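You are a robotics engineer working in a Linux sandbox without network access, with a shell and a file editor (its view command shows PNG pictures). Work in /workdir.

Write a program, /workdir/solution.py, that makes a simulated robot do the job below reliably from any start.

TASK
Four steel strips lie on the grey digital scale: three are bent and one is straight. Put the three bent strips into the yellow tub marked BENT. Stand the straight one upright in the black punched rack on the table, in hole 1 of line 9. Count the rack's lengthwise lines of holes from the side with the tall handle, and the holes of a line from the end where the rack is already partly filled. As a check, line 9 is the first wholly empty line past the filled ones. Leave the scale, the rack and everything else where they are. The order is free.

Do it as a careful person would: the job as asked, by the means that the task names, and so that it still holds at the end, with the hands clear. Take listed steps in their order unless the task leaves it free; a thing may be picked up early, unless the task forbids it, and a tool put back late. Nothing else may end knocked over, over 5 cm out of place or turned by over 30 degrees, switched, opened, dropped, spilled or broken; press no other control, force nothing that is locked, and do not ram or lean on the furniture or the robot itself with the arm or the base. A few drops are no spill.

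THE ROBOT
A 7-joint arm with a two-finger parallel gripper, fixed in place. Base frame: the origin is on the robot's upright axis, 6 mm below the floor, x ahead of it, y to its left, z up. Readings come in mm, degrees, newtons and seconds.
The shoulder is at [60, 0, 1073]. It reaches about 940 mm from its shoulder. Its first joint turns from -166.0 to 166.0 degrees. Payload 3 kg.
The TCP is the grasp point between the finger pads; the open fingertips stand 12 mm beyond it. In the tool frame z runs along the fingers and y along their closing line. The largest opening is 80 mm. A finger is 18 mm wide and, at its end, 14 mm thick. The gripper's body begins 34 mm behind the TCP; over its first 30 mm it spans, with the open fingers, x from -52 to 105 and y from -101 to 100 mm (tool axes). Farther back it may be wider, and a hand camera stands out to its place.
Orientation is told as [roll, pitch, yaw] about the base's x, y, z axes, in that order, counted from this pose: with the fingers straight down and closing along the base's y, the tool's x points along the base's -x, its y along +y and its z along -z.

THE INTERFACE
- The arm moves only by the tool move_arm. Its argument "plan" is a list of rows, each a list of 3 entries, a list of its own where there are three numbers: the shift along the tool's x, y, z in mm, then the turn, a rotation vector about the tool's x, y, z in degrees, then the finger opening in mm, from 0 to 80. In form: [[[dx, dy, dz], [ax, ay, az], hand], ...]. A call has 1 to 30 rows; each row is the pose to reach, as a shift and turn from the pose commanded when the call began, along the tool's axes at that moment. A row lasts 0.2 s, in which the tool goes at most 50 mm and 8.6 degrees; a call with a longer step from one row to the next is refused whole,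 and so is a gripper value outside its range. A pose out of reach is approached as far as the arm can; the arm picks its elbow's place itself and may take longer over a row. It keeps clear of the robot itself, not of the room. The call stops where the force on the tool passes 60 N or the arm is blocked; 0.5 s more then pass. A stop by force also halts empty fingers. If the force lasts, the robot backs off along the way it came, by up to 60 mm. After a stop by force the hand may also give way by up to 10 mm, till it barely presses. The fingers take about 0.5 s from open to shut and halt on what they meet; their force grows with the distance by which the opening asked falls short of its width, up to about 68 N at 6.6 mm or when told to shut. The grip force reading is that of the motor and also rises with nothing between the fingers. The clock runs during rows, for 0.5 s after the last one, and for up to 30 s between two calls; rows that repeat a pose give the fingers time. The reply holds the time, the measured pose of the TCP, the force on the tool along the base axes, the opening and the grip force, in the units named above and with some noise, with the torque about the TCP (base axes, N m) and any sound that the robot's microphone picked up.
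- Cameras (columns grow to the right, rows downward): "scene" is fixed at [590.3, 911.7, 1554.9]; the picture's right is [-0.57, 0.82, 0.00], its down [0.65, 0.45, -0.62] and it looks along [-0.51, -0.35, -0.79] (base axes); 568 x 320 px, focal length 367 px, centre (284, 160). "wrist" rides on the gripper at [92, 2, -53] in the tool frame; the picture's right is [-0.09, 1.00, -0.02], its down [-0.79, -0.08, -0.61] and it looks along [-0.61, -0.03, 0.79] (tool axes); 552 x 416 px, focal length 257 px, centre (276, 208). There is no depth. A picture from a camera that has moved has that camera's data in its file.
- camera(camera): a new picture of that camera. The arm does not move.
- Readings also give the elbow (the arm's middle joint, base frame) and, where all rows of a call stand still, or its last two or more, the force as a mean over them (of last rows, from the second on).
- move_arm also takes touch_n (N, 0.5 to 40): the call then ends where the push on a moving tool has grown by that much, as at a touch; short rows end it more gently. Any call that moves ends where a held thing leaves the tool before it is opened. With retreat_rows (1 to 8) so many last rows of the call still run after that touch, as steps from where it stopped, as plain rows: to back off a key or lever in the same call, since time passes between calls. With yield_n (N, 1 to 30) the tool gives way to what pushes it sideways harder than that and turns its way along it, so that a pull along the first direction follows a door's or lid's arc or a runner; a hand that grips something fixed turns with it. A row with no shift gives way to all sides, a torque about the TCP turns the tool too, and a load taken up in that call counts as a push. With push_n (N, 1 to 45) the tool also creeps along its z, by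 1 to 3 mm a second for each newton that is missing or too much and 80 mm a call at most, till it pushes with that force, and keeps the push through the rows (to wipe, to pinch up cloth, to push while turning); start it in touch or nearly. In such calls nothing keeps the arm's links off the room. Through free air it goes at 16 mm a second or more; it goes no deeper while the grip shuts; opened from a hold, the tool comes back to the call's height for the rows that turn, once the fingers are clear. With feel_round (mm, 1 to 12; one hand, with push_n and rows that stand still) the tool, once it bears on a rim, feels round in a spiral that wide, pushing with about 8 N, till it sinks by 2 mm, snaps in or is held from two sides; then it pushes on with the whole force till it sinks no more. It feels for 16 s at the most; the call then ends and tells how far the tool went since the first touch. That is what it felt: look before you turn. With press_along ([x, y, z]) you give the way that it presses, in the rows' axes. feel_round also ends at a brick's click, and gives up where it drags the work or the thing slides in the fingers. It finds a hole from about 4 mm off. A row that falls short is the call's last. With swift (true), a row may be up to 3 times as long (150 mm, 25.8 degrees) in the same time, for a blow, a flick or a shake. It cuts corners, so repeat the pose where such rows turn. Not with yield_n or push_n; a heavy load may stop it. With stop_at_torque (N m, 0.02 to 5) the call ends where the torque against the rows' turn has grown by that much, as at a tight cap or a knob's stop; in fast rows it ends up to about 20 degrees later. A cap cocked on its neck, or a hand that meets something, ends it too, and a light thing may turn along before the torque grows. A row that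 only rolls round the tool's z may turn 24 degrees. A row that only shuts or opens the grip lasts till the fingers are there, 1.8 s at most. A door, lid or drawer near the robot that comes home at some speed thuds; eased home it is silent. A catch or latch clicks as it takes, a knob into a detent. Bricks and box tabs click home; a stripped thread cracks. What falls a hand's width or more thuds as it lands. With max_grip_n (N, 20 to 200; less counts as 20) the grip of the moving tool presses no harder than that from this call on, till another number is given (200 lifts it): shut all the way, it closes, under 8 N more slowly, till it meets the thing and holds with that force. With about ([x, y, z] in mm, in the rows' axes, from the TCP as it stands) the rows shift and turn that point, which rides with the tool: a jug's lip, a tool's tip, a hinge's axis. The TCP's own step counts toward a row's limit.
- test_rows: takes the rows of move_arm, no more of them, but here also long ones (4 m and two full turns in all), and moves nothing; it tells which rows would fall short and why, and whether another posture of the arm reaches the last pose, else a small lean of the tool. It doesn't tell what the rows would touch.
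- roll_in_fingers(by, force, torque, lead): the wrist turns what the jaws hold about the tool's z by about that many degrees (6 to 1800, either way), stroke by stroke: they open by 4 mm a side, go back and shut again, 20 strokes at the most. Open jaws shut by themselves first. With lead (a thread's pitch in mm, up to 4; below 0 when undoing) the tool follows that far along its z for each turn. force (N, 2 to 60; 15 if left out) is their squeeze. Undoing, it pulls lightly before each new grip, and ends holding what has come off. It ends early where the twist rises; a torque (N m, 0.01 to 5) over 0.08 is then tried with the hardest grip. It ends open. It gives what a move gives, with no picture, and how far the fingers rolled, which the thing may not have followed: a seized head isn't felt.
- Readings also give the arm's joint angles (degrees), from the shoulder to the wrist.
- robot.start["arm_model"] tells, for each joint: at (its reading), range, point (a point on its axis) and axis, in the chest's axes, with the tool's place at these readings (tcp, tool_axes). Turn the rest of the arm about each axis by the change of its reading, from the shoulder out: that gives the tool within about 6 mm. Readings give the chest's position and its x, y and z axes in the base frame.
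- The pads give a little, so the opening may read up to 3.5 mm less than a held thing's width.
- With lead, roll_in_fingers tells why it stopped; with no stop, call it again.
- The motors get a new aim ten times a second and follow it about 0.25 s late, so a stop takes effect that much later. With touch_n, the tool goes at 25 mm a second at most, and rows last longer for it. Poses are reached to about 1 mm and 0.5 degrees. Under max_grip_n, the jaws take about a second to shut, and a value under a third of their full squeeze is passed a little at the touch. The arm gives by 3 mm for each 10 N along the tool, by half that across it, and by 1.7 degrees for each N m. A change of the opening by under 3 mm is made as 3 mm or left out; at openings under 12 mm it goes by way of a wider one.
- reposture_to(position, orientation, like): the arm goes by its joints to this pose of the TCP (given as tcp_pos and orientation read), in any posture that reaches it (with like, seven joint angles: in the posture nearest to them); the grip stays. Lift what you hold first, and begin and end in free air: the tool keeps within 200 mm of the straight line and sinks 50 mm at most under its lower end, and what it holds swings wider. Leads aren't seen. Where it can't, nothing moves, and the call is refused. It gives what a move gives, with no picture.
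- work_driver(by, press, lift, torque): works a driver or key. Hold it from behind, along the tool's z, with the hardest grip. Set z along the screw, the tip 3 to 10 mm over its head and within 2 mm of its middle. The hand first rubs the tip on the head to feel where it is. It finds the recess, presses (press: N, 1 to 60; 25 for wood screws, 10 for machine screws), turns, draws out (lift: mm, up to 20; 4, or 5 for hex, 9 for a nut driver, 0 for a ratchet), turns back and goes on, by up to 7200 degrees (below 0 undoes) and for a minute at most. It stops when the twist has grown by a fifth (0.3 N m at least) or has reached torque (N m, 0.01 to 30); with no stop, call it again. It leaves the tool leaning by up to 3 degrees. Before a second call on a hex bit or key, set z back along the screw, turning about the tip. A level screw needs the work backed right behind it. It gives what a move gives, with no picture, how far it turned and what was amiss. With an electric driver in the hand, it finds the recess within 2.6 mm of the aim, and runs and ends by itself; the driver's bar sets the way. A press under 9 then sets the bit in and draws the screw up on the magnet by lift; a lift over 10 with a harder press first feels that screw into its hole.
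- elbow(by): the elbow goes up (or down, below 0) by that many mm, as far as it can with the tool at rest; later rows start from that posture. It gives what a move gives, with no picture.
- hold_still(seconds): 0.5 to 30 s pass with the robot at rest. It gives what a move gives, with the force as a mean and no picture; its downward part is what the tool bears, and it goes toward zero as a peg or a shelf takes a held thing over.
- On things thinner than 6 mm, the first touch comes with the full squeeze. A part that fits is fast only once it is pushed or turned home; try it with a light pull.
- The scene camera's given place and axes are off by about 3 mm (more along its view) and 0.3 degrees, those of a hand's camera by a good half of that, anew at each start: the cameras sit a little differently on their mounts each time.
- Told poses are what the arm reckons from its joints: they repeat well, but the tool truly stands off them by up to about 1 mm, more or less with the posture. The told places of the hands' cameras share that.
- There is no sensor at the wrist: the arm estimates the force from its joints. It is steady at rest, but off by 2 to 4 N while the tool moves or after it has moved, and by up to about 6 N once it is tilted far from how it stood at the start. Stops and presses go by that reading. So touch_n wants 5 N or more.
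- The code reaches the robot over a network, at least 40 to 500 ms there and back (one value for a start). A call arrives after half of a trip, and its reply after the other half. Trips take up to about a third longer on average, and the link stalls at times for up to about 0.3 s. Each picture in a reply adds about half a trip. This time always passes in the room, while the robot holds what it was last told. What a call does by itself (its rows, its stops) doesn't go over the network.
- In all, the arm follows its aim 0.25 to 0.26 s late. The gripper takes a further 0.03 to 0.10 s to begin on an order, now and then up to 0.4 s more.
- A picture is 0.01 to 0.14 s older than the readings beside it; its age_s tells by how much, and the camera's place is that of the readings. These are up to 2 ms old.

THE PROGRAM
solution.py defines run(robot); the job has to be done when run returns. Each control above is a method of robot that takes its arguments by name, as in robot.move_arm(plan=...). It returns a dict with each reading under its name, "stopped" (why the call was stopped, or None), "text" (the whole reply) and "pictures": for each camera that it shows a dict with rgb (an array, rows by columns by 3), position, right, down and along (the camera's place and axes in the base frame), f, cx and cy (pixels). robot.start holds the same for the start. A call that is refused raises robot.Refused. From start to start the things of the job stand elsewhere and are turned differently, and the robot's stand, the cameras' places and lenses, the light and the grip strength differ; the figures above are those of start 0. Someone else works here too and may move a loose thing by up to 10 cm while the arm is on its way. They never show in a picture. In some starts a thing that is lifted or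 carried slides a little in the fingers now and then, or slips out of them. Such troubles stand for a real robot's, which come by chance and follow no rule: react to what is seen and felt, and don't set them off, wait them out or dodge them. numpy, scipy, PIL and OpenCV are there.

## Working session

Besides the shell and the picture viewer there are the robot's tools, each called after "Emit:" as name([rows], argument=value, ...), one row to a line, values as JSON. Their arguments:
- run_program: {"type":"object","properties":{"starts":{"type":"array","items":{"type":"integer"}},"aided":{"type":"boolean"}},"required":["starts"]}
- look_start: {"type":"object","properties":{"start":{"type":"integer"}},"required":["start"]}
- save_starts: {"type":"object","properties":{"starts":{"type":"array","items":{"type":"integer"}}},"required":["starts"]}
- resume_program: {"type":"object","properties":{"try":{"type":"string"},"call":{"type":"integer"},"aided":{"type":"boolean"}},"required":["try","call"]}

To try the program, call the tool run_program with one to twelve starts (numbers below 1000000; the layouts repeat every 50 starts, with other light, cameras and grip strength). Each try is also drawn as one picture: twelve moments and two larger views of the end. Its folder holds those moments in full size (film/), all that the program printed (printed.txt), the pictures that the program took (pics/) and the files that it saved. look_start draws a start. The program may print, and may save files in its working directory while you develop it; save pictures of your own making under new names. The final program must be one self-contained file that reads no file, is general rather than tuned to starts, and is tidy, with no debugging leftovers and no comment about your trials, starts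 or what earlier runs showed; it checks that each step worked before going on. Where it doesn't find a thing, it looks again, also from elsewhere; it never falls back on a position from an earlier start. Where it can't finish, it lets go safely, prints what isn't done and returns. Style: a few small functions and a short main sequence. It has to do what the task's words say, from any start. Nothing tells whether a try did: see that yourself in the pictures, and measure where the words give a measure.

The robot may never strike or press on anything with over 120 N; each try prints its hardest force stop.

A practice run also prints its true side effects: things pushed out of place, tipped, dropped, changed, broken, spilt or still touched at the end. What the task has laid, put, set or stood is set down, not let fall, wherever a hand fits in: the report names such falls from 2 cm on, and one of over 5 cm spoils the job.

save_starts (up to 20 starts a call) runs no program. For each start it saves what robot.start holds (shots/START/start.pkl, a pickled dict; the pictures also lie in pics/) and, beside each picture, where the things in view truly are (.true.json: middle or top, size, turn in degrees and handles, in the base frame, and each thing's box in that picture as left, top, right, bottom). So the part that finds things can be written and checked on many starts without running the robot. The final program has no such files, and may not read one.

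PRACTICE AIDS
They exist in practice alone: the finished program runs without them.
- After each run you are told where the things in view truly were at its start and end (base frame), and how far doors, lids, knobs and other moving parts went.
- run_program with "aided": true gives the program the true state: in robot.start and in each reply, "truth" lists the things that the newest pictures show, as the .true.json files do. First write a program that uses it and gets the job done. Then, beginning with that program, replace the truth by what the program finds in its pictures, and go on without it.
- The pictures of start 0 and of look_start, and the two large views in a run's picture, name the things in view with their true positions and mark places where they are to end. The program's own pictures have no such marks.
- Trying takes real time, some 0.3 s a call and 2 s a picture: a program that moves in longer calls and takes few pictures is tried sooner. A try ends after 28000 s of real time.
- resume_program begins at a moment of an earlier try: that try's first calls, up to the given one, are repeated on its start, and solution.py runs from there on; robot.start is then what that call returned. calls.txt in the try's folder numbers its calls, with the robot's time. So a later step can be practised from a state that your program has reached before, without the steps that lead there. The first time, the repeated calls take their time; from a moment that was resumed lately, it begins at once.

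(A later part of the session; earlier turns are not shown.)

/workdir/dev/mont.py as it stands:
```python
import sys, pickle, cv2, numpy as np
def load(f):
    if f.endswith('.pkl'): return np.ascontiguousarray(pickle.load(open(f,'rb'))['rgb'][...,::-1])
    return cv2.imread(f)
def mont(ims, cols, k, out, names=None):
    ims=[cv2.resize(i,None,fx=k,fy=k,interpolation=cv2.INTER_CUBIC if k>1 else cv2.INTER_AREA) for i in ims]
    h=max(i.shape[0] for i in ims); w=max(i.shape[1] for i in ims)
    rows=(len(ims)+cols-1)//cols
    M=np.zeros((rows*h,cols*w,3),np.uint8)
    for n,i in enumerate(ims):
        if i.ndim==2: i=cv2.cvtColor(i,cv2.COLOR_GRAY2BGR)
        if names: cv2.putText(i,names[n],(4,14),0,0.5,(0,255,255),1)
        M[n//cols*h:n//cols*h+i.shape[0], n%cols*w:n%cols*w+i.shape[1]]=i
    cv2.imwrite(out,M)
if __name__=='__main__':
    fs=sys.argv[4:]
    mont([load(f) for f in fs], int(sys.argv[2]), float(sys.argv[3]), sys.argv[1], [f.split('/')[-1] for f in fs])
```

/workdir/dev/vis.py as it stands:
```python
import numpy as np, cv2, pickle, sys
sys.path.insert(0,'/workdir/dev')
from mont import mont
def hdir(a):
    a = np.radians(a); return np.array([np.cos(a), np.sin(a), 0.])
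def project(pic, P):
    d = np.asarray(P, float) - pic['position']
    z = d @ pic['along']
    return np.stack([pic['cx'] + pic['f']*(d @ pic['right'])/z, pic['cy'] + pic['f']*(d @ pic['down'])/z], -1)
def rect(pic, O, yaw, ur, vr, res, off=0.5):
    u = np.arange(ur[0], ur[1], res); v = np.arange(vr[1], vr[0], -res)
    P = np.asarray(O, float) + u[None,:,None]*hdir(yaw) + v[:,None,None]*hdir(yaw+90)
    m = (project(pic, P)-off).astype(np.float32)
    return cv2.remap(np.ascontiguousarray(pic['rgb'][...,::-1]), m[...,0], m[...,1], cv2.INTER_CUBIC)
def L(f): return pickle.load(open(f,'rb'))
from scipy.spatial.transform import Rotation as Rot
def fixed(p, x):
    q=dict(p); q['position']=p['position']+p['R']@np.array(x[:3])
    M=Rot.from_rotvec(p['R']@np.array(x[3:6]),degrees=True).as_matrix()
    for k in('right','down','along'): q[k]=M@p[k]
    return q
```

```bash
cd /workdir; grep -vE '^(clock|tcp_pos|orientation|wrist_|gripper_|joint|elbow|chest|stopped)' runs/007_start59/printed.txt | sed 's/: the force on the tool changed by as much as was asked; the commanded pose now lies on the row.s line, as far along as the tool got/ TOUCH/' | cut -c1-260
```

```text
go [ 220.5  627.5 1078.2] [255.   0.] err [-0.5  0.2  0.3] [ 0.1  0.3 -0.2] None F [-1.0, 0.3, 0.3] w 80.0 0.1 q [65. 18. 12. 94. -4. 69.  3.] t 3.0
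snap 0 over
go [307.  764.9 919.2] [230.   0.] err [ 0.7 -0.2  0. ] [-0.1 -0.2  0.5] None F [-1.1, 1.0, -0.8] w 80.0 0.1 q [70. 66.  6. 36. -6. 78. 24.] t 5.4
snap 1 rack1
go [294.3 724.  899.2] [310.   0.] err [0.1 0.  0.5] [ 0.1 -0.1 -0.1] None F [-1.1, 1.4, -0.5] w 80.0 0.1 q [ 61.  51.  17.  68. -15.  63. -52.] t 8.8
snap 2 rack2
go [340.  715.  906.2] [180.  25.] err [-25.4   4.7  -3.9] [ 22.4 -11.9 -68.2] None F [-2.5, 1.8, -0.5] w 80.0 0.1 q [68. 70.  7. 29. -7. 92.  0.] t 11.8
snap 3 rack3
go [286. 731. 871.] [465.  70.] err [ 29.2 -12.4  30.8] [  98.   -21.1 -113.8] None F [-1.9, 1.6, -0.3] w 80.0 0.1 q [68. 70.  7. 30. -7. 92. -1.] t 13.0
snap 4 rack4
go [211.2 602.7 904.2] [180.  25.] err [-0.6  0.2  0.2] [-0.  -0.4  0.3] None F [-0.7, 1.8, -1.6] w 80.0 0.1 q [ 63.  29.   8. 104.  23.  58.  57.] t 16.1
snap 5 scale1
go [157.  611.9 909.6] [230.   5.] err [-0.1 -0.3 -0.1] [-0.1  0.4 -0.1] None F [-0.9, 1.7, -0.7] w 80.0 0.1 q [ 70.  26.  11. 107.  -3.  52.  32.] t 18.8
snap 6 scale2
go [144.8 595.6 909.6] [320.   5.] err [-0.1  0.1  0.6] [ 0.1 -0.2  0. ] None F [-0.6, 1.0, -0.3] w 80.0 0.0 q [ 62.  24.  22. 113. -17.  49. -46.] t 22.4
snap 7 scale3
go [200.3 640.9 859. ] [331.   0.] err [ 0.2  0.  -0.8] [ 0.2  0.2 -0. ] None F [-1.2, 0.6, 0.5] w 19.9 0.1 q [ 57.  36.  23. 102. -19.  45. -62.] t 24.1
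snap 8 hover
go [200.3 640.9 789. ] [331.   0.] err [-0.6 -0.1  0. ] [-0.1 -0.2 -0. ] None F [0.0, 0.1, -1.1] w 19.9 0.1 q [ 59.  44.  20. 101. -22.  39. -60.] t 25.6
go [200.3 640.9 789. ] [331.   0.] err [ 0.4 -0.3  0.2] [-0.1 -0.2 -0. ] None F [0.1, 0.1, -1.1] w 19.9 0.0 q [ 59.  44.  20. 101. -22.  39. -60.] t 26.7
snap 9 low
    fallen strip [192.0, 616.0, 770.0] tool [ 4.4 25.7 19.2] -31.0 0 [769.0, 771.0]
    bent strip [202.0, 644.0, 770.0] tool [-0.4 -3.6 19.2] -29.0 0 [769.0, 771.0]
go [200.3 640.9 773. ] [331.   0.] err [-0.2  0.  10.3] [ 0.2  0.2 -0. ] stopped in row 7 TOUCH F [-0.6, 0.1, 1.3] w 19.9 0.0 q [ 59.  45.  20. 101. -23.  38. -59.] t 28.9
go [200.1 640.9 783.3] [331.   0.] err [0. 0. 0.] [0. 0. 0.] None F [-0.6, 0.1, 1.1] w 19.9 0.0 q [ 59.  45.  20. 101. -23.  38. -59.] t 30.2
go [200.1 640.9 783.3] [331.   0.] err [ 0.  -0.1  0. ] [0. 0. 0.] None F [-0.6, -0.1, 0.6] w 0.0 40.1 q [ 59.  45.  20. 101. -23.  38. -59.] t 31.6
snap 10 shut
    fallen strip [193.0, 620.0, 770.0] tool [ 3.8 21.7 13.2] -32.0 0 [769.0, 771.0]
    bent strip [202.0, 644.0, 770.0] tool [ 0.1 -3.7 13.3] -29.0 0 [769.0, 771.0]
go [200.3 640.9 844. ] [331.   0.] err [ 0.1 -0.1  0. ] [-0.3  0.1  0. ] None F [0.0, 1.3, -0.6] w 0.0 40.0 q [ 57.  38.  23. 102. -20.  44. -61.] t 33.2
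snap 11 lift
go [-22.3 705.  844. ] [223.   0.] err [0.1 0.2 0. ] [ 0.1 -0.3 -0.2] None F [-0.2, 1.8, -0.3] w 0.0 39.4 q [92. 44.  5. 87. -5. 49. 56.] t 37.3
snap 12 tub
go [-22.3 705.  786. ] [223.   0.] err [-0.4  0.   0.3] [-0.2  0.2  0.2] None F [-1.2, 1.0, -0.4] w 0.0 40.0 q [92. 50.  5. 86. -6. 44. 57.] t 38.8
go [-22.3 705.  773. ] [223.   0.] err [ 0.1 -0.5 -0.8] [-0.2  0.1  0.2] None F [0.4, 1.0, -0.4] w 0.0 40.0 q [92. 52.  5. 85. -6. 43. 57.] t 40.4
go [-22.2 704.5 772.2] [223.   0.] err [-0.1  0.   0.1] [ 0.2 -0.4 -0. ] None F [-0.7, 1.6, 0.1] w 19.9 0.0 q [93. 52.  5. 85. -6. 43. 57.] t 41.7
go [-22.3 705.  871. ] [223.   0.] err [0.5 0.5 0.9] [-0.1  0.2 -0.3] None F [-1.1, 0.8, -0.8] w 19.9 0.1 q [93. 42.  4. 87. -4. 51. 55.] t 43.1
snap 13 tub2
go [118.9 632.  859. ] [337.   0.] err [ 0.2 -0.3  0.2] [ 0.1  0.1 -0. ] None F [0.0, 0.9, -1.2] w 19.9 0.0 q [ 61.  34.  25. 108. -21.  43. -59.] t 47.4
snap 14 hover
go [118.9 632.  789. ] [337.   0.] err [-0.2  0.2 -0.4] [-0.2 -0.2  0.1] None F [-0.4, 0.9, -0.5] w 19.9 0.1 q [ 64.  42.  21. 106. -23.  37. -57.] t 49.0
go [118.9 632.  789. ] [337.   0.] err [-0.4  0.2 -0.4] [ 0.1  0.2 -0. ] None F [-0.8, 0.6, -0.1] w 19.9 0.1 q [ 65.  42.  21. 106. -24.  37. -57.] t 50.0
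snap 15 low
    bent strip [111.0, 642.0, 770.0] tool [-10.8  -6.   18.6] -48.0 0 [769.0, 771.0]
go [118.9 632.  773. ] [337.   0.] err [-0.1  0.2  8.3] [ 0.   0.2 -0. ] stopped in row 9 TOUCH F [-0.8, 1.7, 0.4] w 19.9 0.1 q [ 65.  42.  20. 106. -24.  36. -57.] t 52.7
go [118.8 632.2 781.6] [337.   0.] err [ 0.   0.1 -0.3] [ 0.1 -0.   0. ] None F [-1.0, 2.0, -0.1] w 19.9 0.0 q [ 65.  42.  20. 106. -24.  36. -57.] t 53.9
go [118.8 632.3 781.3] [337.   0.] err [ 0.7 -0.7  0.4] [0. 0. 0.] None F [-0.8, 1.3, 0.1] w 3.8 52.2 q [ 65.  42.  20. 106. -24.  36. -57.] t 55.4
snap 16 shut
    bent strip [112.0, 641.0, 771.0] tool [-10.7  -5.6  10.7] -48.0 0 [769.0, 772.0]
go [118.9 632.  844. ] [337.   0.] err [-0.3 -0.  -0.2] [-0.2 -0.2  0.1] None F [-0.5, 0.7, 0.0] w 3.8 52.2 q [ 62.  36.  24. 107. -21.  42. -59.] t 56.9
snap 17 lift
    bent strip [111.0, 641.0, 833.0] tool [-10.5  -5.3  10.8] -48.0 0 [832.0, 834.0]
go [ -4. 722. 844.] [223.   0.] err [ 63.6 -46.3  -0.3] [ -0.1  -0.  -58.5] stopped in row 8: the held thing left the tool; the commanded pose is now the measured one F [0.1, 1.1, -1.1] w 0.0 40.2 q [ 77.  40.  15.  97. -13.  45.  -4.] t 59.4
snap 18 tub
go [ -4. 722. 786.] [223.   0.] err [ 5.9  4.3 24.8] [ 0.5 -0.6  0.1] None F [12.1, -7.3, 40.0] w 0.0 39.2 q [92. 51.  3. 80. -4. 49. 54.] t 62.1
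go [ -4. 722. 773.] [223.   0.] err [ 4.4  5.7 39.7] [ 0.4 -0.4  0.4] stopped in row 2 TOUCH F [-0.8, -1.6, 7.4] w 0.0 39.6 q [92. 51.  3. 80. -4. 50. 54.] t 63.2
go [  0.4 727.7 812.7] [223.  -0.] err [-0.9 -0.1  0.8] [0.  0.1 0.1] None F [-0.3, 0.3, 0.3] w 19.9 0.3 q [92. 51.  3. 80. -4. 50. 54.] t 65.4
go [ -4. 722. 871.] [223.   0.] err [ 2.7 -0.5 -4.2] [-0.5 -0.4 -0. ] None F [-0.2, 0.9, -0.9] w 19.9 0.0 q [92. 44.  4. 84. -4. 52. 54.] t 66.6
snap 19 tub2
go [202.1 527.6 859. ] [359.   0.] err [0.1 0.4 1. ] [-0.2  0.1 -0.1] None F [-1.0, 0.7, 0.1] w 19.9 0.1 q [ 46.  22.  28. 128. -18.  35. -92.] t 71.5
snap 20 hover
go [202.1 527.6 789. ] [359.   0.] err [-0.5 -0.2  0.3] [-0.2  0.1 -0.1] None F [-0.1, 0.9, 0.0] w 19.9 0.2 q [ 50.  31.  22. 126. -26.  28. -86.] t 73.0
go [202.1 527.6 789. ] [359.   0.] err [0.7 0.1 0.5] [ 0.4 -0.  -0.1] None F [-1.3, 0.7, 0.3] w 19.9 0.0 q [ 50.  31.  22. 126. -26.  27. -86.] t 74.1
snap 21 low
    bent strip [202.0, 523.0, 770.0] tool [-0.7  4.8 19.5] 179.0 0 [769.0, 771.0]
go [202.1 527.6 773. ] [359.   0.] err [-0.2  0.   8.5] [-0.1  0.1 -0.1] stopped in row 8 TOUCH F [-0.2, 1.1, 0.8] w 19.9 0.0 q [ 51.  32.  22. 125. -26.  27. -86.] t 76.6
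go [201.9 527.6 782.1] [359.   0.] err [ 0.1  0.1 -0.6] [0. 0. 0.] None F [-0.1, 1.6, 0.4] w 19.9 0.1 q [ 51.  32.  22. 125. -26.  27. -86.] t 77.8
go [202.  527.7 781.5] [359.   0.] err [ 0.  -0.1  0. ] [0. 0. 0.] None F [-0.4, 1.4, 0.4] w 6.8 52.3 q [ 51.  32.  22. 125. -26.  27. -86.] t 79.3
snap 22 shut
    bent strip [202.0, 525.0, 771.0] tool [ 0.   2.6 10.5] 180.0 1 [769.0, 772.0]
go [202.1 527.6 844. ] [359.   0.] err [0.2 0.3 0.2] [ 0.  -0.3  0.3] None F [-0.8, 0.6, -0.6] w 6.8 52.3 q [ 46.  24.  28. 127. -20.  33. -90.] t 80.8
snap 23 lift
    bent strip [202.0, 525.0, 833.0] tool [-0.2  2.9 11.2] 179.0 1 [832.0, 835.0]
go [ 14.3 739.  844. ] [223.   0.] err [-1.3 -0.7 -0.3] [ 0.   0.  -0.4] None F [-0.7, 0.6, -0.8] w 6.8 51.5 q [92. 50.  3. 77. -3. 53. 52.] t 85.7
snap 24 tub
    bent strip [11.0, 741.0, 833.0] tool [-0.4  3.3 10.7] 44.0 1 [832.0, 834.0]
go [ 14.3 739.  786. ] [223.   0.] err [ 1.2  0.4 -0.5] [0.  0.  0.1] None F [0.0, 2.4, -0.3] w 6.8 51.9 q [92. 56.  3. 75. -3. 49. 52.] t 87.2
go [ 14.3 739.  773. ] [223.   0.] err [-0.2 -0.1  0.4] [0.  0.  0.1] None F [-0.2, 2.1, 0.4] w 6.8 52.2 q [92. 57.  3. 74. -3. 48. 52.] t 88.8
go [ 14.1 738.9 773.4] [223.   0.] err [ 0.1 -0.1  0. ] [0. 0. 0.] None F [-0.2, 2.1, 0.4] w 19.6 0.1 q [92. 57.  3. 74. -3. 48. 52.] t 89.9
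go [ 14.3 739.  871. ] [223.   0.] err [-0.4  0.2  0.5] [0.  0.  0.1] None F [-0.3, 1.1, -0.7] w 19.6 0.2 q [91. 48.  3. 77. -3. 56. 52.] t 91.4
snap 25 tub2
go [157.  611.9 909.6] [230.   5.] err [ 0.5  0.2 -0.2] [ 0.1  0.2 -0.2] None F [-2.0, 1.2, -1.8] w 79.6 0.0 q [ 76.  26.   5. 107.   0.  52.  30.] t 93.5
snap 26 scale4
go [215.6 605.9 853.4] [328. -20.] err [0.5 0.  0.4] [0.2 0.  0. ] None F [-1.2, 2.1, -1.0] w 19.6 0.0 q [ 40.  34.  33. 114.   3.  32. -82.] t 97.4
snap 27 hover
go [215.6 605.9 791.4] [328. -20.] err [-0.7  0.2 -0.5] [0.2 0.  0. ] None F [-1.3, 2.3, -1.5] w 19.6 0.0 q [ 43.  42.  30. 113.   0.  26. -82.] t 99.0
go [215.6 605.9 791.4] [328. -20.] err [-0.6  0.1 -0.4] [0.2 0.  0. ] None F [-1.3, 2.3, -1.5] w 19.6 0.0 q [ 43.  42.  30. 113.   0.  26. -82.] t 100.1
snap 28 low
    fallen strip [193.0, 620.0, 770.0] tool [-17.3  -0.1  28.7] -32.0 0 [769.0, 771.0]
    bent strip [202.0, 644.0, 770.0] tool [-22.1 -25.2  30.5] -29.0 0 [769.0, 771.0]
go [215.6 605.9 775.4] [328. -20.] err [ 0.3 -0.2  8.2] [-0.5 -0.   0.3] stopped in row 8 TOUCH F [-0.8, 1.3, -0.4] w 19.6 0.1 q [ 43.  43.  30. 112.  -0.  26. -82.] t 102.5
go [215.9 605.7 783.9] [328. -20.] err [ 0.   0.  -0.3] [0. 0. 0.] None F [-0.8, 1.5, -0.5] w 19.6 0.0 q [ 43.  43.  30. 112.  -0.  26. -82.] t 103.8
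go [215.9 605.7 783.6] [328. -20.] err [0. 0. 0.] [0. 0. 0.] None F [-0.8, 1.6, -0.4] w 3.8 52.0 q [ 43.  43.  30. 112.  -0.  26. -82.] t 105.2
snap 29 shut
    fallen strip [193.0, 620.0, 771.0] tool [-21.1  -0.1  21.1] -32.0 0 [769.0, 772.0]
    bent strip [202.0, 644.0, 770.0] tool [-25.6 -25.2  23.5] -29.0 0 [769.0, 771.0]
tip [-50.78784968  -0.02817188  32.95959544]
go [215.6 605.9 798.4] [328. -20.] err [ 0.2 -0.6  0.4] [0.2 0.  0. ] None F [-0.9, 1.4, -1.2] w 3.8 52.2 q [ 42.  41.  31. 113.   0.  27. -82.] t 106.5
snap 30 lift0
    fallen strip [193.0, 620.0, 785.0] tool [-20.8  -0.3  22.2] -32.0 1 [784.0, 786.0]
    bent strip [202.0, 644.0, 770.0] tool [-20.4 -25.4  38.2] -29.0 0 [769.0, 771.0]
go [215.6 605.9 863.4] [328. -20.] err [-0.4  0.3 -0.4] [0.2 0.  0. ] None F [-0.8, 1.1, -1.1] w 3.8 52.3 q [ 39.  34.  35. 115.   2.  33. -81.] t 108.0
snap 31 lift
    fallen strip [193.0, 620.0, 850.0] tool [-20.1   0.1  21.2] -32.0 1 [849.0, 851.0]
go [152. 597. 879.] [180.  10.] err [ 0.3 -0.1  0.4] [ 0.5  0.1 -0.5] None F [-0.2, 2.0, -0.5] w 3.8 52.2 q [ 82.  25.  -2. 113.  16.  45.  68.] t 113.3
snap 32 turn
    fallen strip [168.0, 597.0, 855.0] tool [-19.7   0.1  21.3] -179.0 30 [838.0, 872.0]
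go [152. 597. 889.] [465.  70.] err [-0.1 -0.4 -2.5] [-59.1 -12.   30. ] None F [2.4, 2.9, 5.4] w 3.8 51.3 q [  84.   22.    3.  126. -105.   41.  -39.] t 120.3
go [152. 597. 889.] [465.  70.] err [ 0.  -0.2 -0.8] [-29.1  -6.6  12.6] None F [0.7, 1.7, 4.1] w 3.8 51.8 q [  66.   21.   16.  129. -163.   34.  -16.] t 122.2
snap 33 upright
    fallen strip [156.0, 609.0, 860.0] tool [-19.4   0.3  24.2] 74.0 85 [828.0, 892.0]
go [289.5 717.9 888. ] [465.  70.] err [-118.1 -103.6    0.7] [-25.1  -5.6  10.9] None F [1.1, 1.6, 4.2] w 3.8 52.3 q [   2.   73.   73.  129. -164.   45.  -81.] t 125.8
snap 34 above
    fallen strip [174.0, 627.0, 861.0] tool [-19.3  -0.   23.7] 73.0 87 [829.0, 893.0]
go [289.5 717.9 864. ] [465.  70.] err [-117.1 -101.1   25.1] [-24.6  -5.5  10.7] None F [1.0, 2.1, 4.4] w 3.8 51.6 q [   1.   75.   73.  128. -164.   44.  -84.] t 126.9
go [289.5 717.9 864. ] [465.  70.] err [-113.1  -98.6   24.4] [-24.   -5.7  10.4] None F [0.8, 1.9, 4.3] w 3.8 51.6 q [  -1.   83.   74.  128. -164.   45.  -92.] t 127.9
go [289.5 717.9 864. ] [465.  70.] err [0.5 1.1 1.2] [-0.   0.1 -0.3] None F [0.3, 2.2, 2.4] w 3.8 52.1 q [  23.   86.   58.   70. -140.  -18. -121.] t 130.5
snap 35 above2
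    fallen strip [287.0, 734.0, 839.0] tool [-19.4   0.9  23.3] -82.0 92 [807.0, 871.0]
snap 36 sc
    fallen strip [287.0, 734.0, 839.0] tool [-19.4   0.9  23.3] -81.0 92 [807.0, 871.0]
go [289.5 717.9 854. ] [465.  70.] err [0.6 0.  5.8] [-0.   0.2 -0.2] stopped in row 6 TOUCH F [0.2, 2.9, 4.1] w 3.8 52.3 q [  23.   87.   58.   70. -140.  -17. -122.] t 132.9
tip at [ 0.8  0.3 -0.1]
snap 37 in
    fallen strip [287.0, 733.0, 833.0] tool [-20.    0.8  23.6] -83.0 92 [801.0, 865.0]
snap 38 sc
    fallen strip [287.0, 733.0, 833.0] tool [-20.    0.8  23.6] -83.0 92 [801.0, 865.0]
go [290.1 717.9 859.8] [465.  70.] err [-0.1  0.  -0.1] [ 0.  -0.1 -0. ] None F [0.1, 2.9, 3.4] w 13.7 0.0 q [  23.   87.   58.   70. -140.  -17. -122.] t 134.8
snap 39 open
go [293.9 703.4 869.7] [465.  70.] err [-0.3  0.4 -0.3] [ 0.1 -0.3  0.2] None F [0.3, 2.6, 2.5] w 13.7 0.1 q [  20.   84.   59.   75. -140.  -16. -122.] t 136.1
go [286. 731. 881.] [465.  70.] err [ 0.9 -0.1  0.3] [ 0.1  0.1 -0.2] None F [0.8, 2.5, 3.4] w 79.6 0.1 q [  26.   83.   56.   68. -137.  -19. -119.] t 137.3
snap 40 done
go [340.  715.  906.2] [180.  25.] err [-28.4   7.8 -12.8] [  91.9    7.7 -122.2] None F [1.0, 3.2, 2.7] w 79.6 0.1 q [  68.   88.   79.   26. -123.  111.  -66.] t 142.5
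go [340.  715.  906.2] [180.  25.] err [-28.2   7.1 -11.6] [  91.6    7.6 -122. ] None F [0.0, 1.7, 2.8] w 79.6 0.1 q [  68.   90.   84.   26. -128.  112.  -66.] t 143.8
snap 41 done2
go [281.3 734.3 899.2] [230.   0.] err [ 30.1 -12.5  -4.9] [ 43.1  34.7 -94.8] None F [-0.7, 1.4, 3.2] w 79.6 0.2 q [  68.   90.   85.   27. -129.  112.  -65.] t 145.3
snap 42 done3
```

View /workdir/runs/007_start59/film.png

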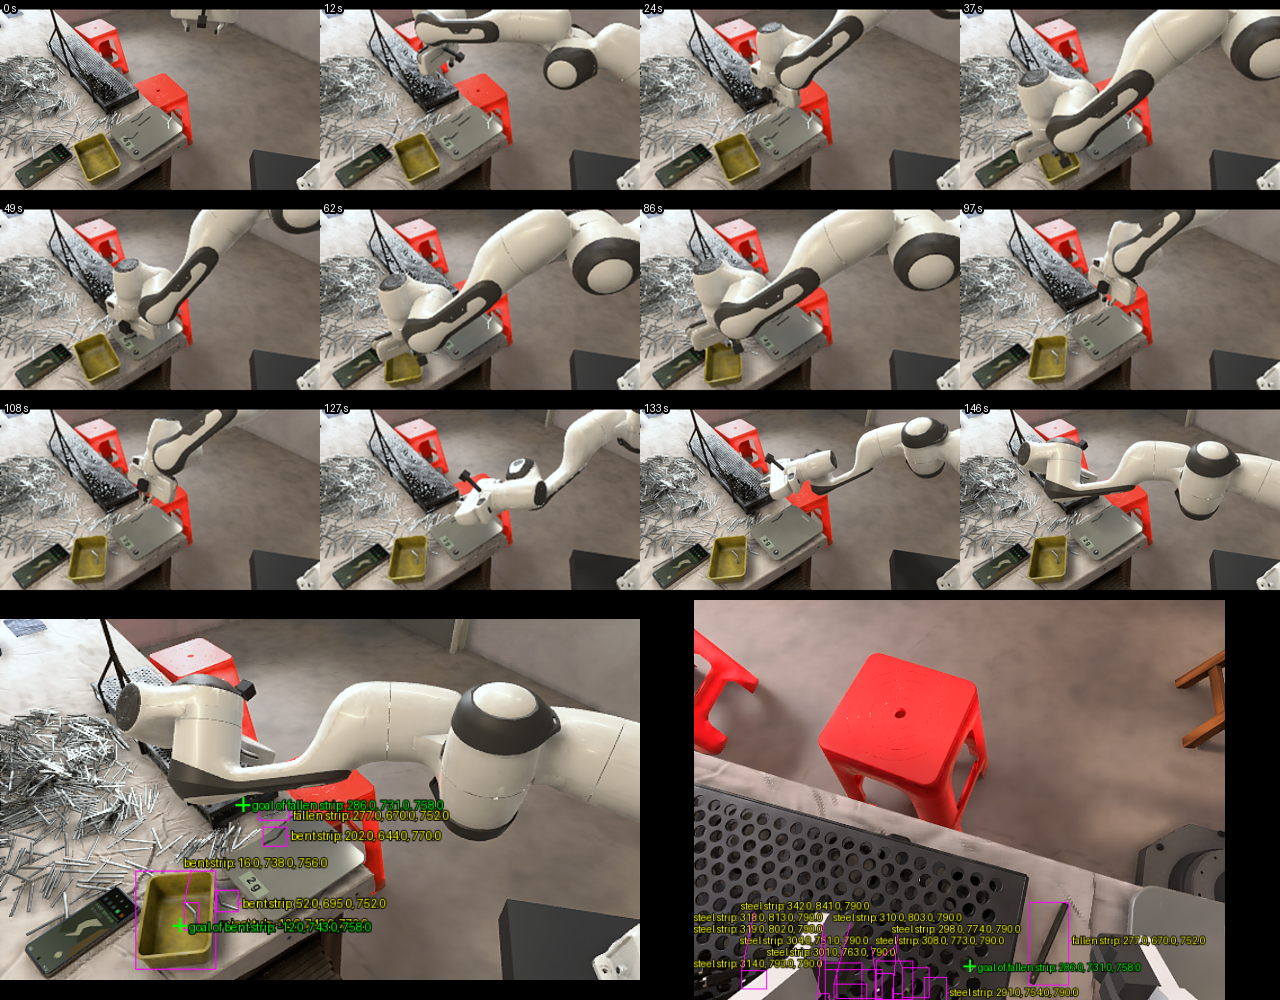

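```bash
cd /workdir; for s in 0 40; do echo == $s; grep -E '^(snap|    |tip|go.*stopped)' runs/007_start$s/printed.txt | sed 's/: the force on the tool changed by as much as was asked; the commanded pose now lies on the row.s line, as far along as the tool got/ TOUCH/; s/ q \[.*\]//' | cut -c1-200 | tr '\n' '|' | sed 's/|snap/\nsnap/g' | grep '|' ; done; cd runs/007_start0; python3 ../../dev/mont.py ../../tmp/a.png 3 1.1 00_*.pkl 01_*.pkl 02_*.pkl 05_*.pkl 06_*.pkl 07_*.pkl 08_*.pkl 09_*.pkl 11_*.pkl 12_*.pkl 13_*.pkl 25_*.pkl
```

```text
== 0
snap 9 low|    bent strip [330.0, 614.0, 775.0] tool [ 0.3 -3.6 19.3] -55.0 0 [774.0, 776.0]|go [327.1 611.9 778. ] [305.   0.] err [0.1 0.4 8.5] [-0.1 -0.1 -0.2] stopped in row 8 TOUCH F [1.3, 1.4, 1.0] w 20.0 0.0 t 26.5
snap 10 shut|    bent strip [329.0, 614.0, 776.0] tool [-0.3 -2.5 10.6] -55.0 0 [774.0, 777.0]
snap 11 lift|    bent strip [329.0, 613.0, 837.0] tool [-0.1 -2.6 11.7] -56.0 0 [836.0, 838.0]
snap 12 tub|    bent strip [70.0, 761.0, 837.0] tool [ 0.6 -2.4 11.7] -44.0 0 [836.0, 838.0]
snap 15 low|    bent strip [172.0, 605.0, 775.0] tool [10.6  6.6 19.4] -2.0 0 [774.0, 776.0]|go [184.7 603.8 778. ] [203.   0.] err [-0.5  0.   8.6] [0.  0.  0.2] stopped in row 7 TOUCH F [1.4, 0.9, 0.5] w 19.8 0.2 t 47.2
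snap 16 shut|    bent strip [172.0, 605.0, 776.0] tool [10.9  5.8 10.8] -2.0 0 [774.0, 777.0]
snap 17 lift|    bent strip [173.0, 604.0, 838.0] tool [10.9  5.1 10.9] -2.0 0 [837.0, 839.0]
snap 18 tub|    bent strip [55.0, 766.0, 838.0] tool [10.9  4.6 10.7] 112.0 0 [837.0, 839.0]
snap 21 low|    bent strip [284.0, 557.0, 775.0] tool [-0.9  5.1 18.9] 15.0 0 [774.0, 776.0]|go [285.2 552.6 778. ] [195.   0.] err [-0.2 -0.2  8.4] [ 0.  -0.1  0. ] stopped in row 7 TOUCH F [0.7, 0.6, 2.0] w 19.7 0.1 t 70.0
snap 22 shut|    bent strip [285.0, 555.0, 776.0] tool [-0.6  2.6 11.7] 16.0 0 [775.0, 777.0]
snap 23 lift|    bent strip [285.0, 555.0, 837.0] tool [-0.4  2.9 11.8] 16.0 0 [836.0, 838.0]
snap 24 tub|    bent strip [31.0, 794.0, 838.0] tool [-0.7  2.5 11.6] 136.0 0 [837.0, 839.0]
snap 28 low|    fallen strip [228.0, 667.0, 775.0] tool [-17.1   0.5  29.4] -36.0 0 [774.0, 776.0]|go [249.6 651.3 780.4] [324. -20.] err [0.4 0.1 8.5] [-0.2  0.  -0.1] stopped in row 9 TOUCH F [1.8, 2.0, -0.3] w 20.0 0.1 t 95.8
snap 29 shut|    fallen strip [228.0, 667.0, 776.0] tool [-20.8   0.3  21.5] -35.0 0 [774.0, 777.0]|tip [-50.53446893   0.17211356  33.39875335]
snap 30 lift0|    fallen strip [228.0, 667.0, 790.0] tool [-20.7  -0.1  21.9] -35.0 0 [789.0, 791.0]
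snap 31 lift|    fallen strip [228.0, 667.0, 855.0] tool [-20.   -0.3  21.3] -35.0 0 [854.0, 856.0]
snap 32 turn|    fallen strip [259.0, 612.0, 859.0] tool [-20.7   0.7  21.9] 174.0 30 [842.0, 876.0]
snap 33 upright|    fallen strip [241.0, 627.0, 868.0] tool [-20.1   0.6  22. ] -168.0 90 [836.0, 900.0]
snap 34 above|    fallen strip [389.0, 731.0, 866.0] tool [-20.7  -0.1  22.1] 152.0 90 [834.0, 898.0]
snap 35 above2|    fallen strip [389.0, 730.0, 843.0] tool [-19.7   0.6  22.1] 129.0 90 [811.0, 875.0]
snap 36 sc|    fallen strip [389.0, 730.0, 843.0] tool [-19.7   0.6  22.1] 129.0 90 [811.0, 875.0]|tip at [ 0.3  1.1 -6.3]
snap 37 in|    fallen strip [390.0, 732.0, 832.0] tool [-20.2   0.6  22.3] -84.0 90 [800.0, 864.0]|tip at [ -0.2  -0.3 -19.6]
snap 38 in|    fallen strip [389.0, 730.0, 819.0] tool [-20.1   0.   21.7] -67.0 90 [787.0, 851.0]|tip at [ -0.1   0.3 -33.8]
snap 39 in|    fallen strip [389.0, 731.0, 805.0] tool [-19.8   0.1  21.9] -173.0 90 [773.0, 837.0]|go [391.  717.  818.9] [458.  70.] err [0.1 0.2 3.3] [-0.   0.  -0.2] stopped in row 8 TOUCH F [0.1, 1.2, 0.3] w 3.5 67.7 t 132.8|tip at [  0.4   0.2 -42.7]
snap 40 in|    fallen strip [390.0, 731.0, 796.0] tool [-19.9   0.7  21.9] -176.0 90 [763.0, 828.0]
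snap 41 sc|    fallen strip [390.0, 731.0, 796.0] tool [-19.9   0.7  21.9] -176.0 90 [763.0, 828.0]
snap 42 open|    fallen strip [390.0, 731.0, 795.0] tool [-20.8   0.6  22.4] 141.0 90 [763.0, 827.0]
snap 45 done3|
== 40
snap 9 low|    bent strip [207.0, 410.0, 770.0] tool [ 0.  -3.3 19.1] -38.0 0 [769.0, 771.0]|    bent strip [230.0, 439.0, 770.0] tool [  0.2 -40.3  18.9] 130.0 0 [769.0, 771.0]|go [204.8 407.2 773. ] [322.   0.] err [-0.4  0.2  7.9] [ 0.4 -0.1  0.2] stopped in row 8 TOUCH F [0.2, -0.5, 2.2] w 20.1 0.1 t 64.1
snap 10 shut|    bent strip [206.0, 409.0, 770.0] tool [ 0.2 -2.1 10.8] -37.0 0 [769.0, 771.0]|    bent strip [230.0, 439.0, 770.0] tool [  0.9 -40.5  11.1] 130.0 0 [769.0, 771.0]
snap 11 lift|    bent strip [207.0, 409.0, 833.0] tool [ 0.1 -3.  11.3] -38.0 0 [832.0, 834.0]
snap 12 tub|    bent strip [26.0, 643.0, 833.0] tool [-0.2 -2.9 11. ] -144.0 0 [832.0, 834.0]
snap 15 low|    bent strip [230.0, 439.0, 770.0] tool [11.2  6.2 19.2] 130.0 0 [769.0, 771.0]|    bent strip [257.0, 468.0, 770.0] tool [ 23.1 -31.6  19.3] -70.0 0 [769.0, 771.0]|go [222.4 449.3 773. ] [335.   0.] err [-0.3 -0.1  7.8] [0.1 0.  0.1] stopped in row 9 TOUCH F [0.2, -0.5, 1.1] w 19.9 0.1 t 91.3
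snap 16 shut|    bent strip [230.0, 440.0, 770.0] tool [10.7  5.3 10.9] 131.0 0 [769.0, 771.0]|    bent strip [257.0, 468.0, 770.0] tool [ 23.4 -31.5  11. ] -70.0 0 [769.0, 771.0]
snap 17 lift|    bent strip [230.0, 440.0, 832.0] tool [10.7  4.7 11.7] 130.0 1 [831.0, 834.0]
snap 18 tub|    bent strip [35.0, 659.0, 835.0] tool [ 9.1  5.1 10.7] 11.0 1 [834.0, 836.0]
snap 21 low|    fallen strip [294.0, 503.0, 770.0] tool [-20.1 -51.2  19.3] 143.0 0 [769.0, 771.0]|    bent strip [257.0, 468.0, 770.0] tool [ 0.1 -4.5 19.5] -70.0 0 [769.0, 771.0]|go [252.7 466.4 773. ] [290.   0.] err [0.3 0.2 7.6] [ 0.1 -0.2  0.1] stopped in row 9 TOUCH F [0.8, 0.8, 0.7] w 19.8 0.0 t 117.7
snap 22 shut|    fallen strip [294.0, 503.0, 770.0] tool [-20.3 -51.   11.3] 143.0 0 [769.0, 771.0]|    bent strip [256.0, 468.0, 770.0] tool [-0.4 -3.3 11.1] -70.0 0 [769.0, 771.0]
snap 23 lift|    bent strip [255.0, 468.0, 833.0] tool [-0.7 -3.2 10.9] -70.0 0 [832.0, 834.0]
snap 24 tub|    bent strip [67.0, 671.0, 832.0] tool [-0.7 -2.7 11. ] -145.0 0 [831.0, 833.0]
snap 28 low|    fallen strip [294.0, 503.0, 770.0] tool [-17.8  -0.3  29. ] 143.0 0 [769.0, 771.0]|go [315.3 487.  775.4] [323. -20.] err [0.1 0.  3.2] [ 0.1 -0.1 -0.5] stopped in row 11 TOUCH F [1.4, -0.2, -0.9] w 19.9 0.1 t 146.7
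snap 29 shut|    fallen strip [295.0, 503.0, 770.0] tool [-21.3  -0.7  17.3] 144.0 0 [769.0, 771.0]|tip [-52.02895279  -0.29980728  28.74055032]
snap 30 lift0|    fallen strip [295.0, 503.0, 789.0] tool [-20.9  -0.7  17.2] 143.0 1 [788.0, 790.0]
snap 31 lift|    fallen strip [295.0, 503.0, 855.0] tool [-21.3  -0.5  17. ] 143.0 1 [853.0, 856.0]
snap 32 turn|    fallen strip [200.0, 516.0, 858.0] tool [-22.2   0.2  17.1] -3.0 31 [841.0, 875.0]
snap 33 upright|    fallen strip [184.0, 523.0, 861.0] tool [-21.7   0.9  18.4] -114.0 83 [830.0, 893.0]
snap 34 above|    fallen strip [184.0, 524.0, 862.0] tool [-20.8   0.   18. ] -114.0 83 [830.0, 893.0]
snap 35 above2|    fallen strip [190.0, 528.0, 860.0] tool [-21.7   0.4  18.1] -113.0 83 [828.0, 892.0]
snap 36 sc|    fallen strip [190.0, 528.0, 860.0] tool [-21.7   0.4  18.1] -113.0 83 [828.0, 892.0]|go [336.9 638.  853.7] [462.  70.] err [-17.3 -12.8   5.1] [-3.  -1.1  1.3] stopped in row 13 TOUCH F [-0.1, -0.2, -0.5] w 3.8 56.9 t 203.8|tip at [-16.8 -13.8  -1.1]
snap 37 in|    fallen strip [319.0, 634.0, 832.0] tool [-21.8   0.8  17.8] -97.0 89 [800.0, 864.0]
snap 38 sc|    fallen strip [319.0, 634.0, 832.0] tool [-21.8   0.8  17.8] -96.0 89 [800.0, 864.0]
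snap 42 done3|
```

View /workdir/tmp/a.png

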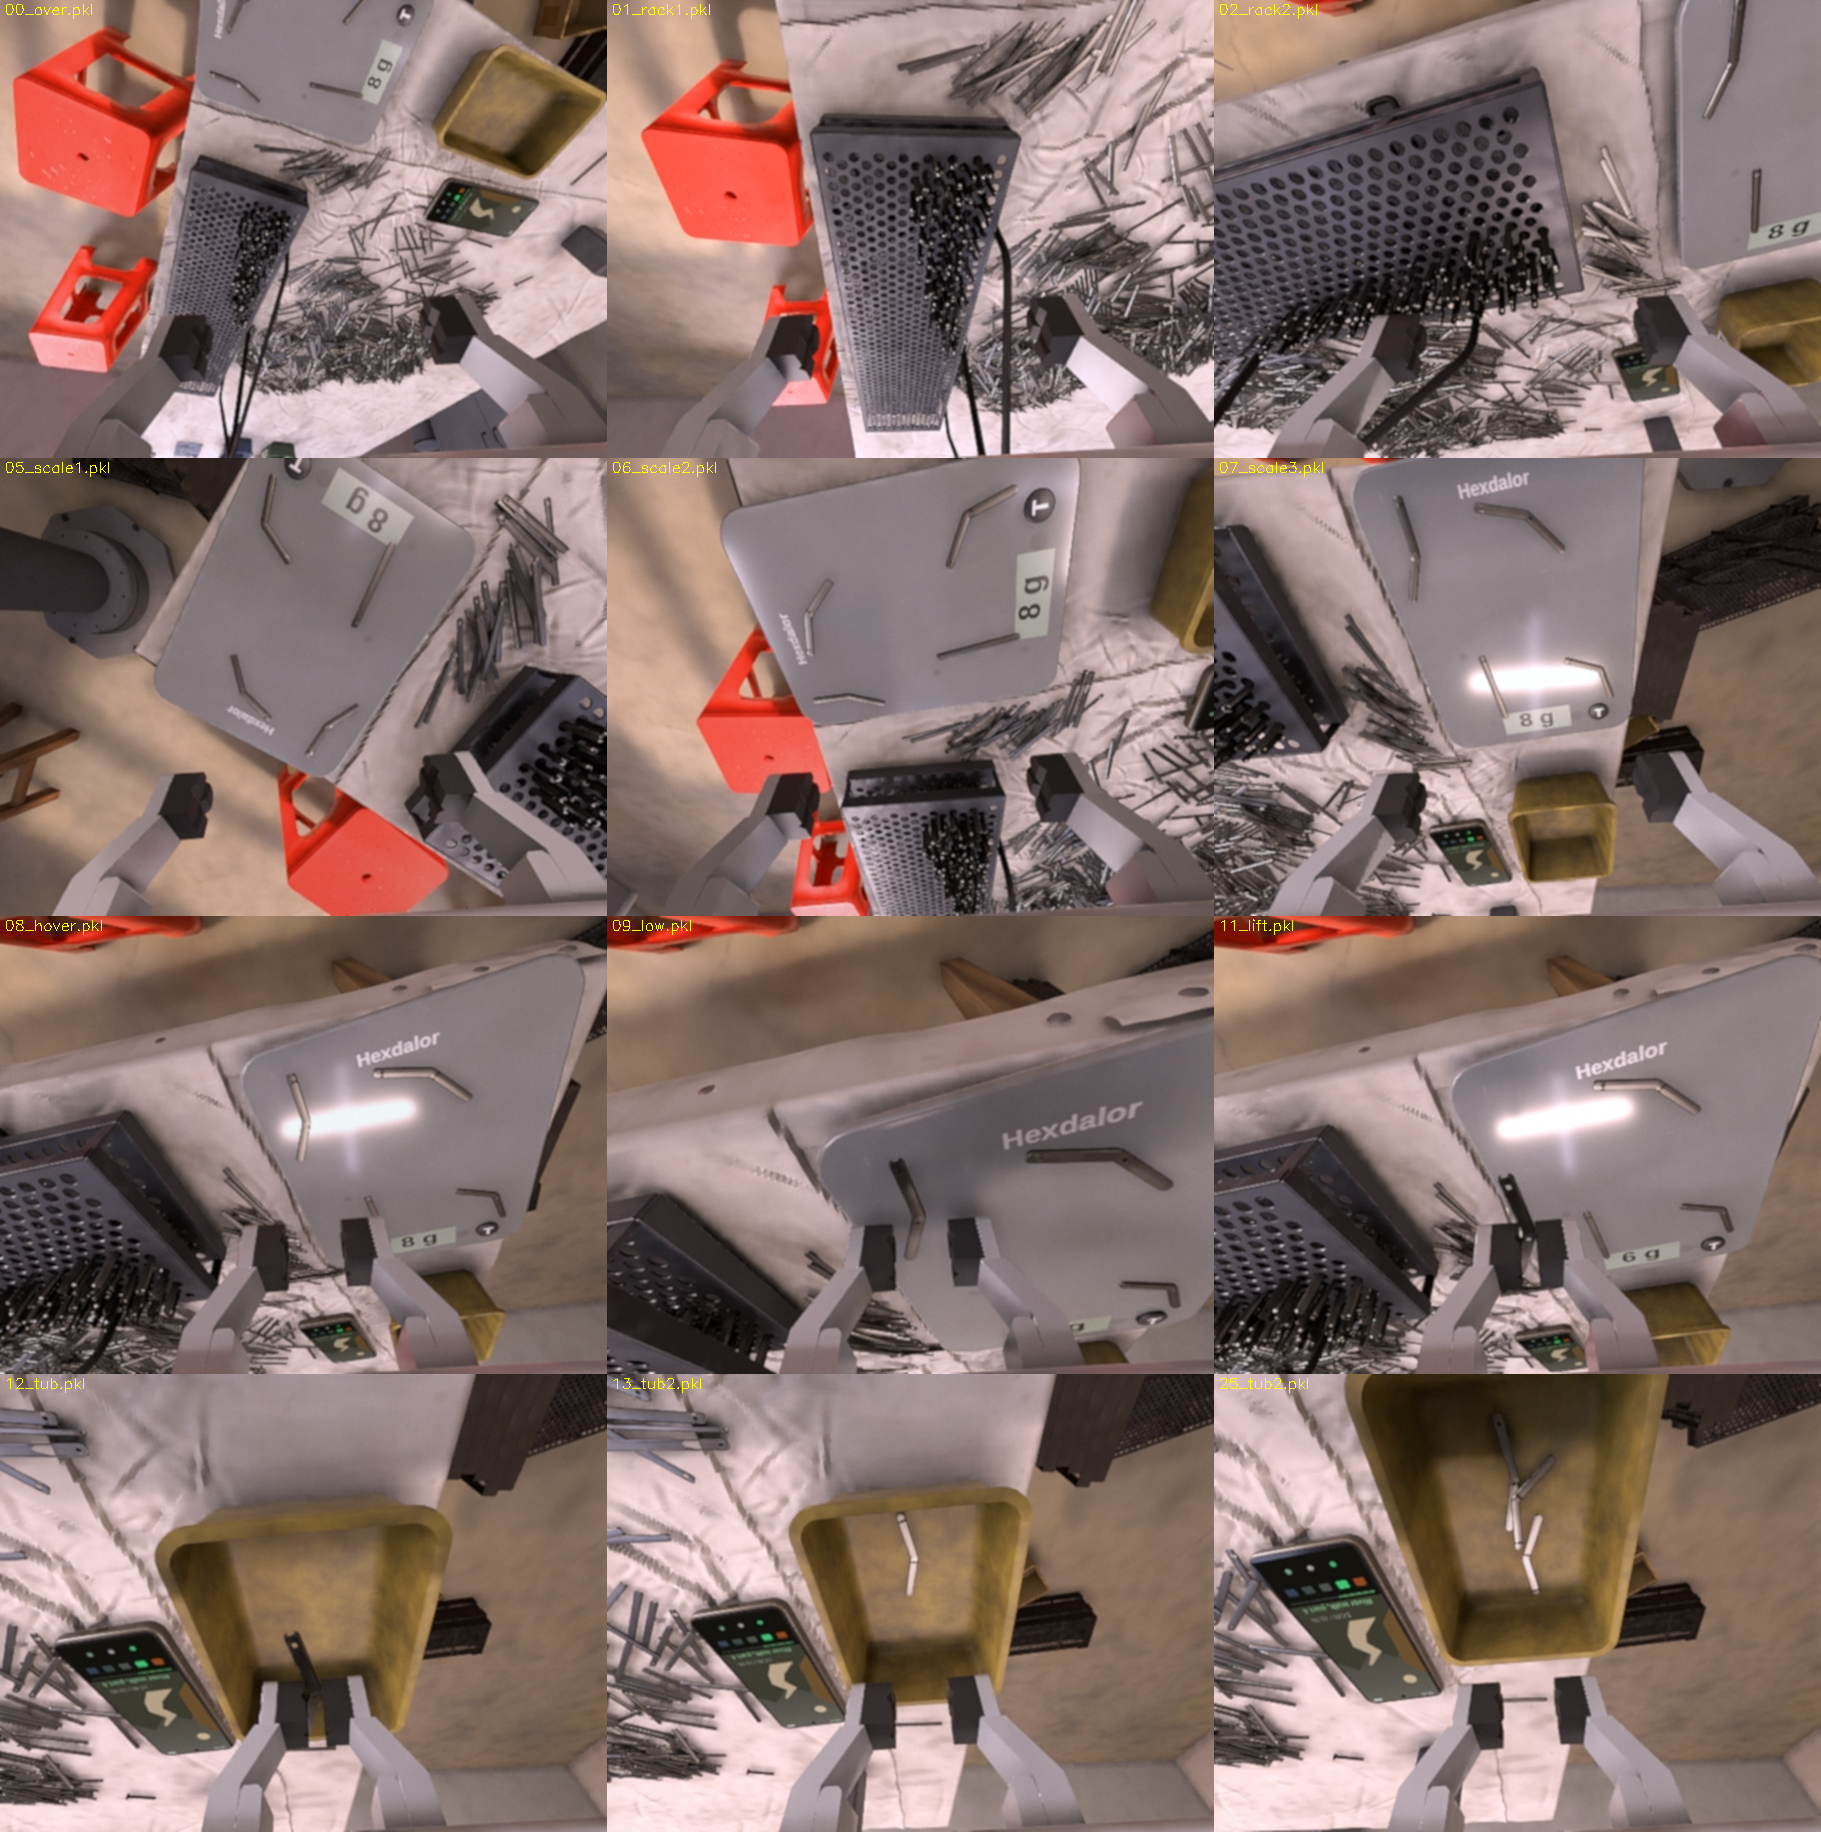

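```bash
cd /workdir; python3 - <<'EOF'
import sys,glob; sys.path.insert(0,'dev')
from vis import *
ims=[];names=[]
for s,tip in ((0,(-50.5,0,33.4)),(59,(-50.8,0,33)),(40,(-52,0,28.7))):
    for n in (29,30,31,32,33,34,35,37):
        f=glob.glob(f'runs/007_start{s}/{n}_*.pkl')[0]; p=L(f)
        c=project(p,p['tcp']+p['R']@[-15,0,20]); x0,y0=int(c[0]-36),int(c[1]-45)
        im=cv2.resize(np.ascontiguousarray(p['rgb'][y0:y0+100,x0:x0+72,::-1]),None,fx=6,fy=6,interpolation=cv2.INTER_CUBIC)
        im=(255*(im/255.)**0.65).astype(np.uint8)
        for q in (tip,(9,0,12),(9,0,-6),(-9,0,-6)):
            for dy in (-8,8):
                u=(project(p,p['tcp']+p['R']@(np.array(q)+[0,dy,0]))-[x0,y0])*6
                cv2.drawMarker(im,(int(u[0]),int(u[1])),(0,255,0) if q is tip else (0,0,255),0,8)
        ims.append(im);names.append(f[-22:])
mont(ims[1:3]+ims[4:8:2]+ims[9:11]+ims[12:16:2]+ims[17:19]+ims[20:24:3],4,1,'tmp/a.png',names[1:3]+names[4:8:2]+names[9:11]+names[12:16:2]+names[17:19]+names[20:24:3])
EOF
cd runs/007_start0; python3 ../../dev/mont.py ../../tmp/b.png 2 1.3 34_*.pkl 35_*.pkl 40_*.pkl 43_*.pkl
```

```text
(no output)
```

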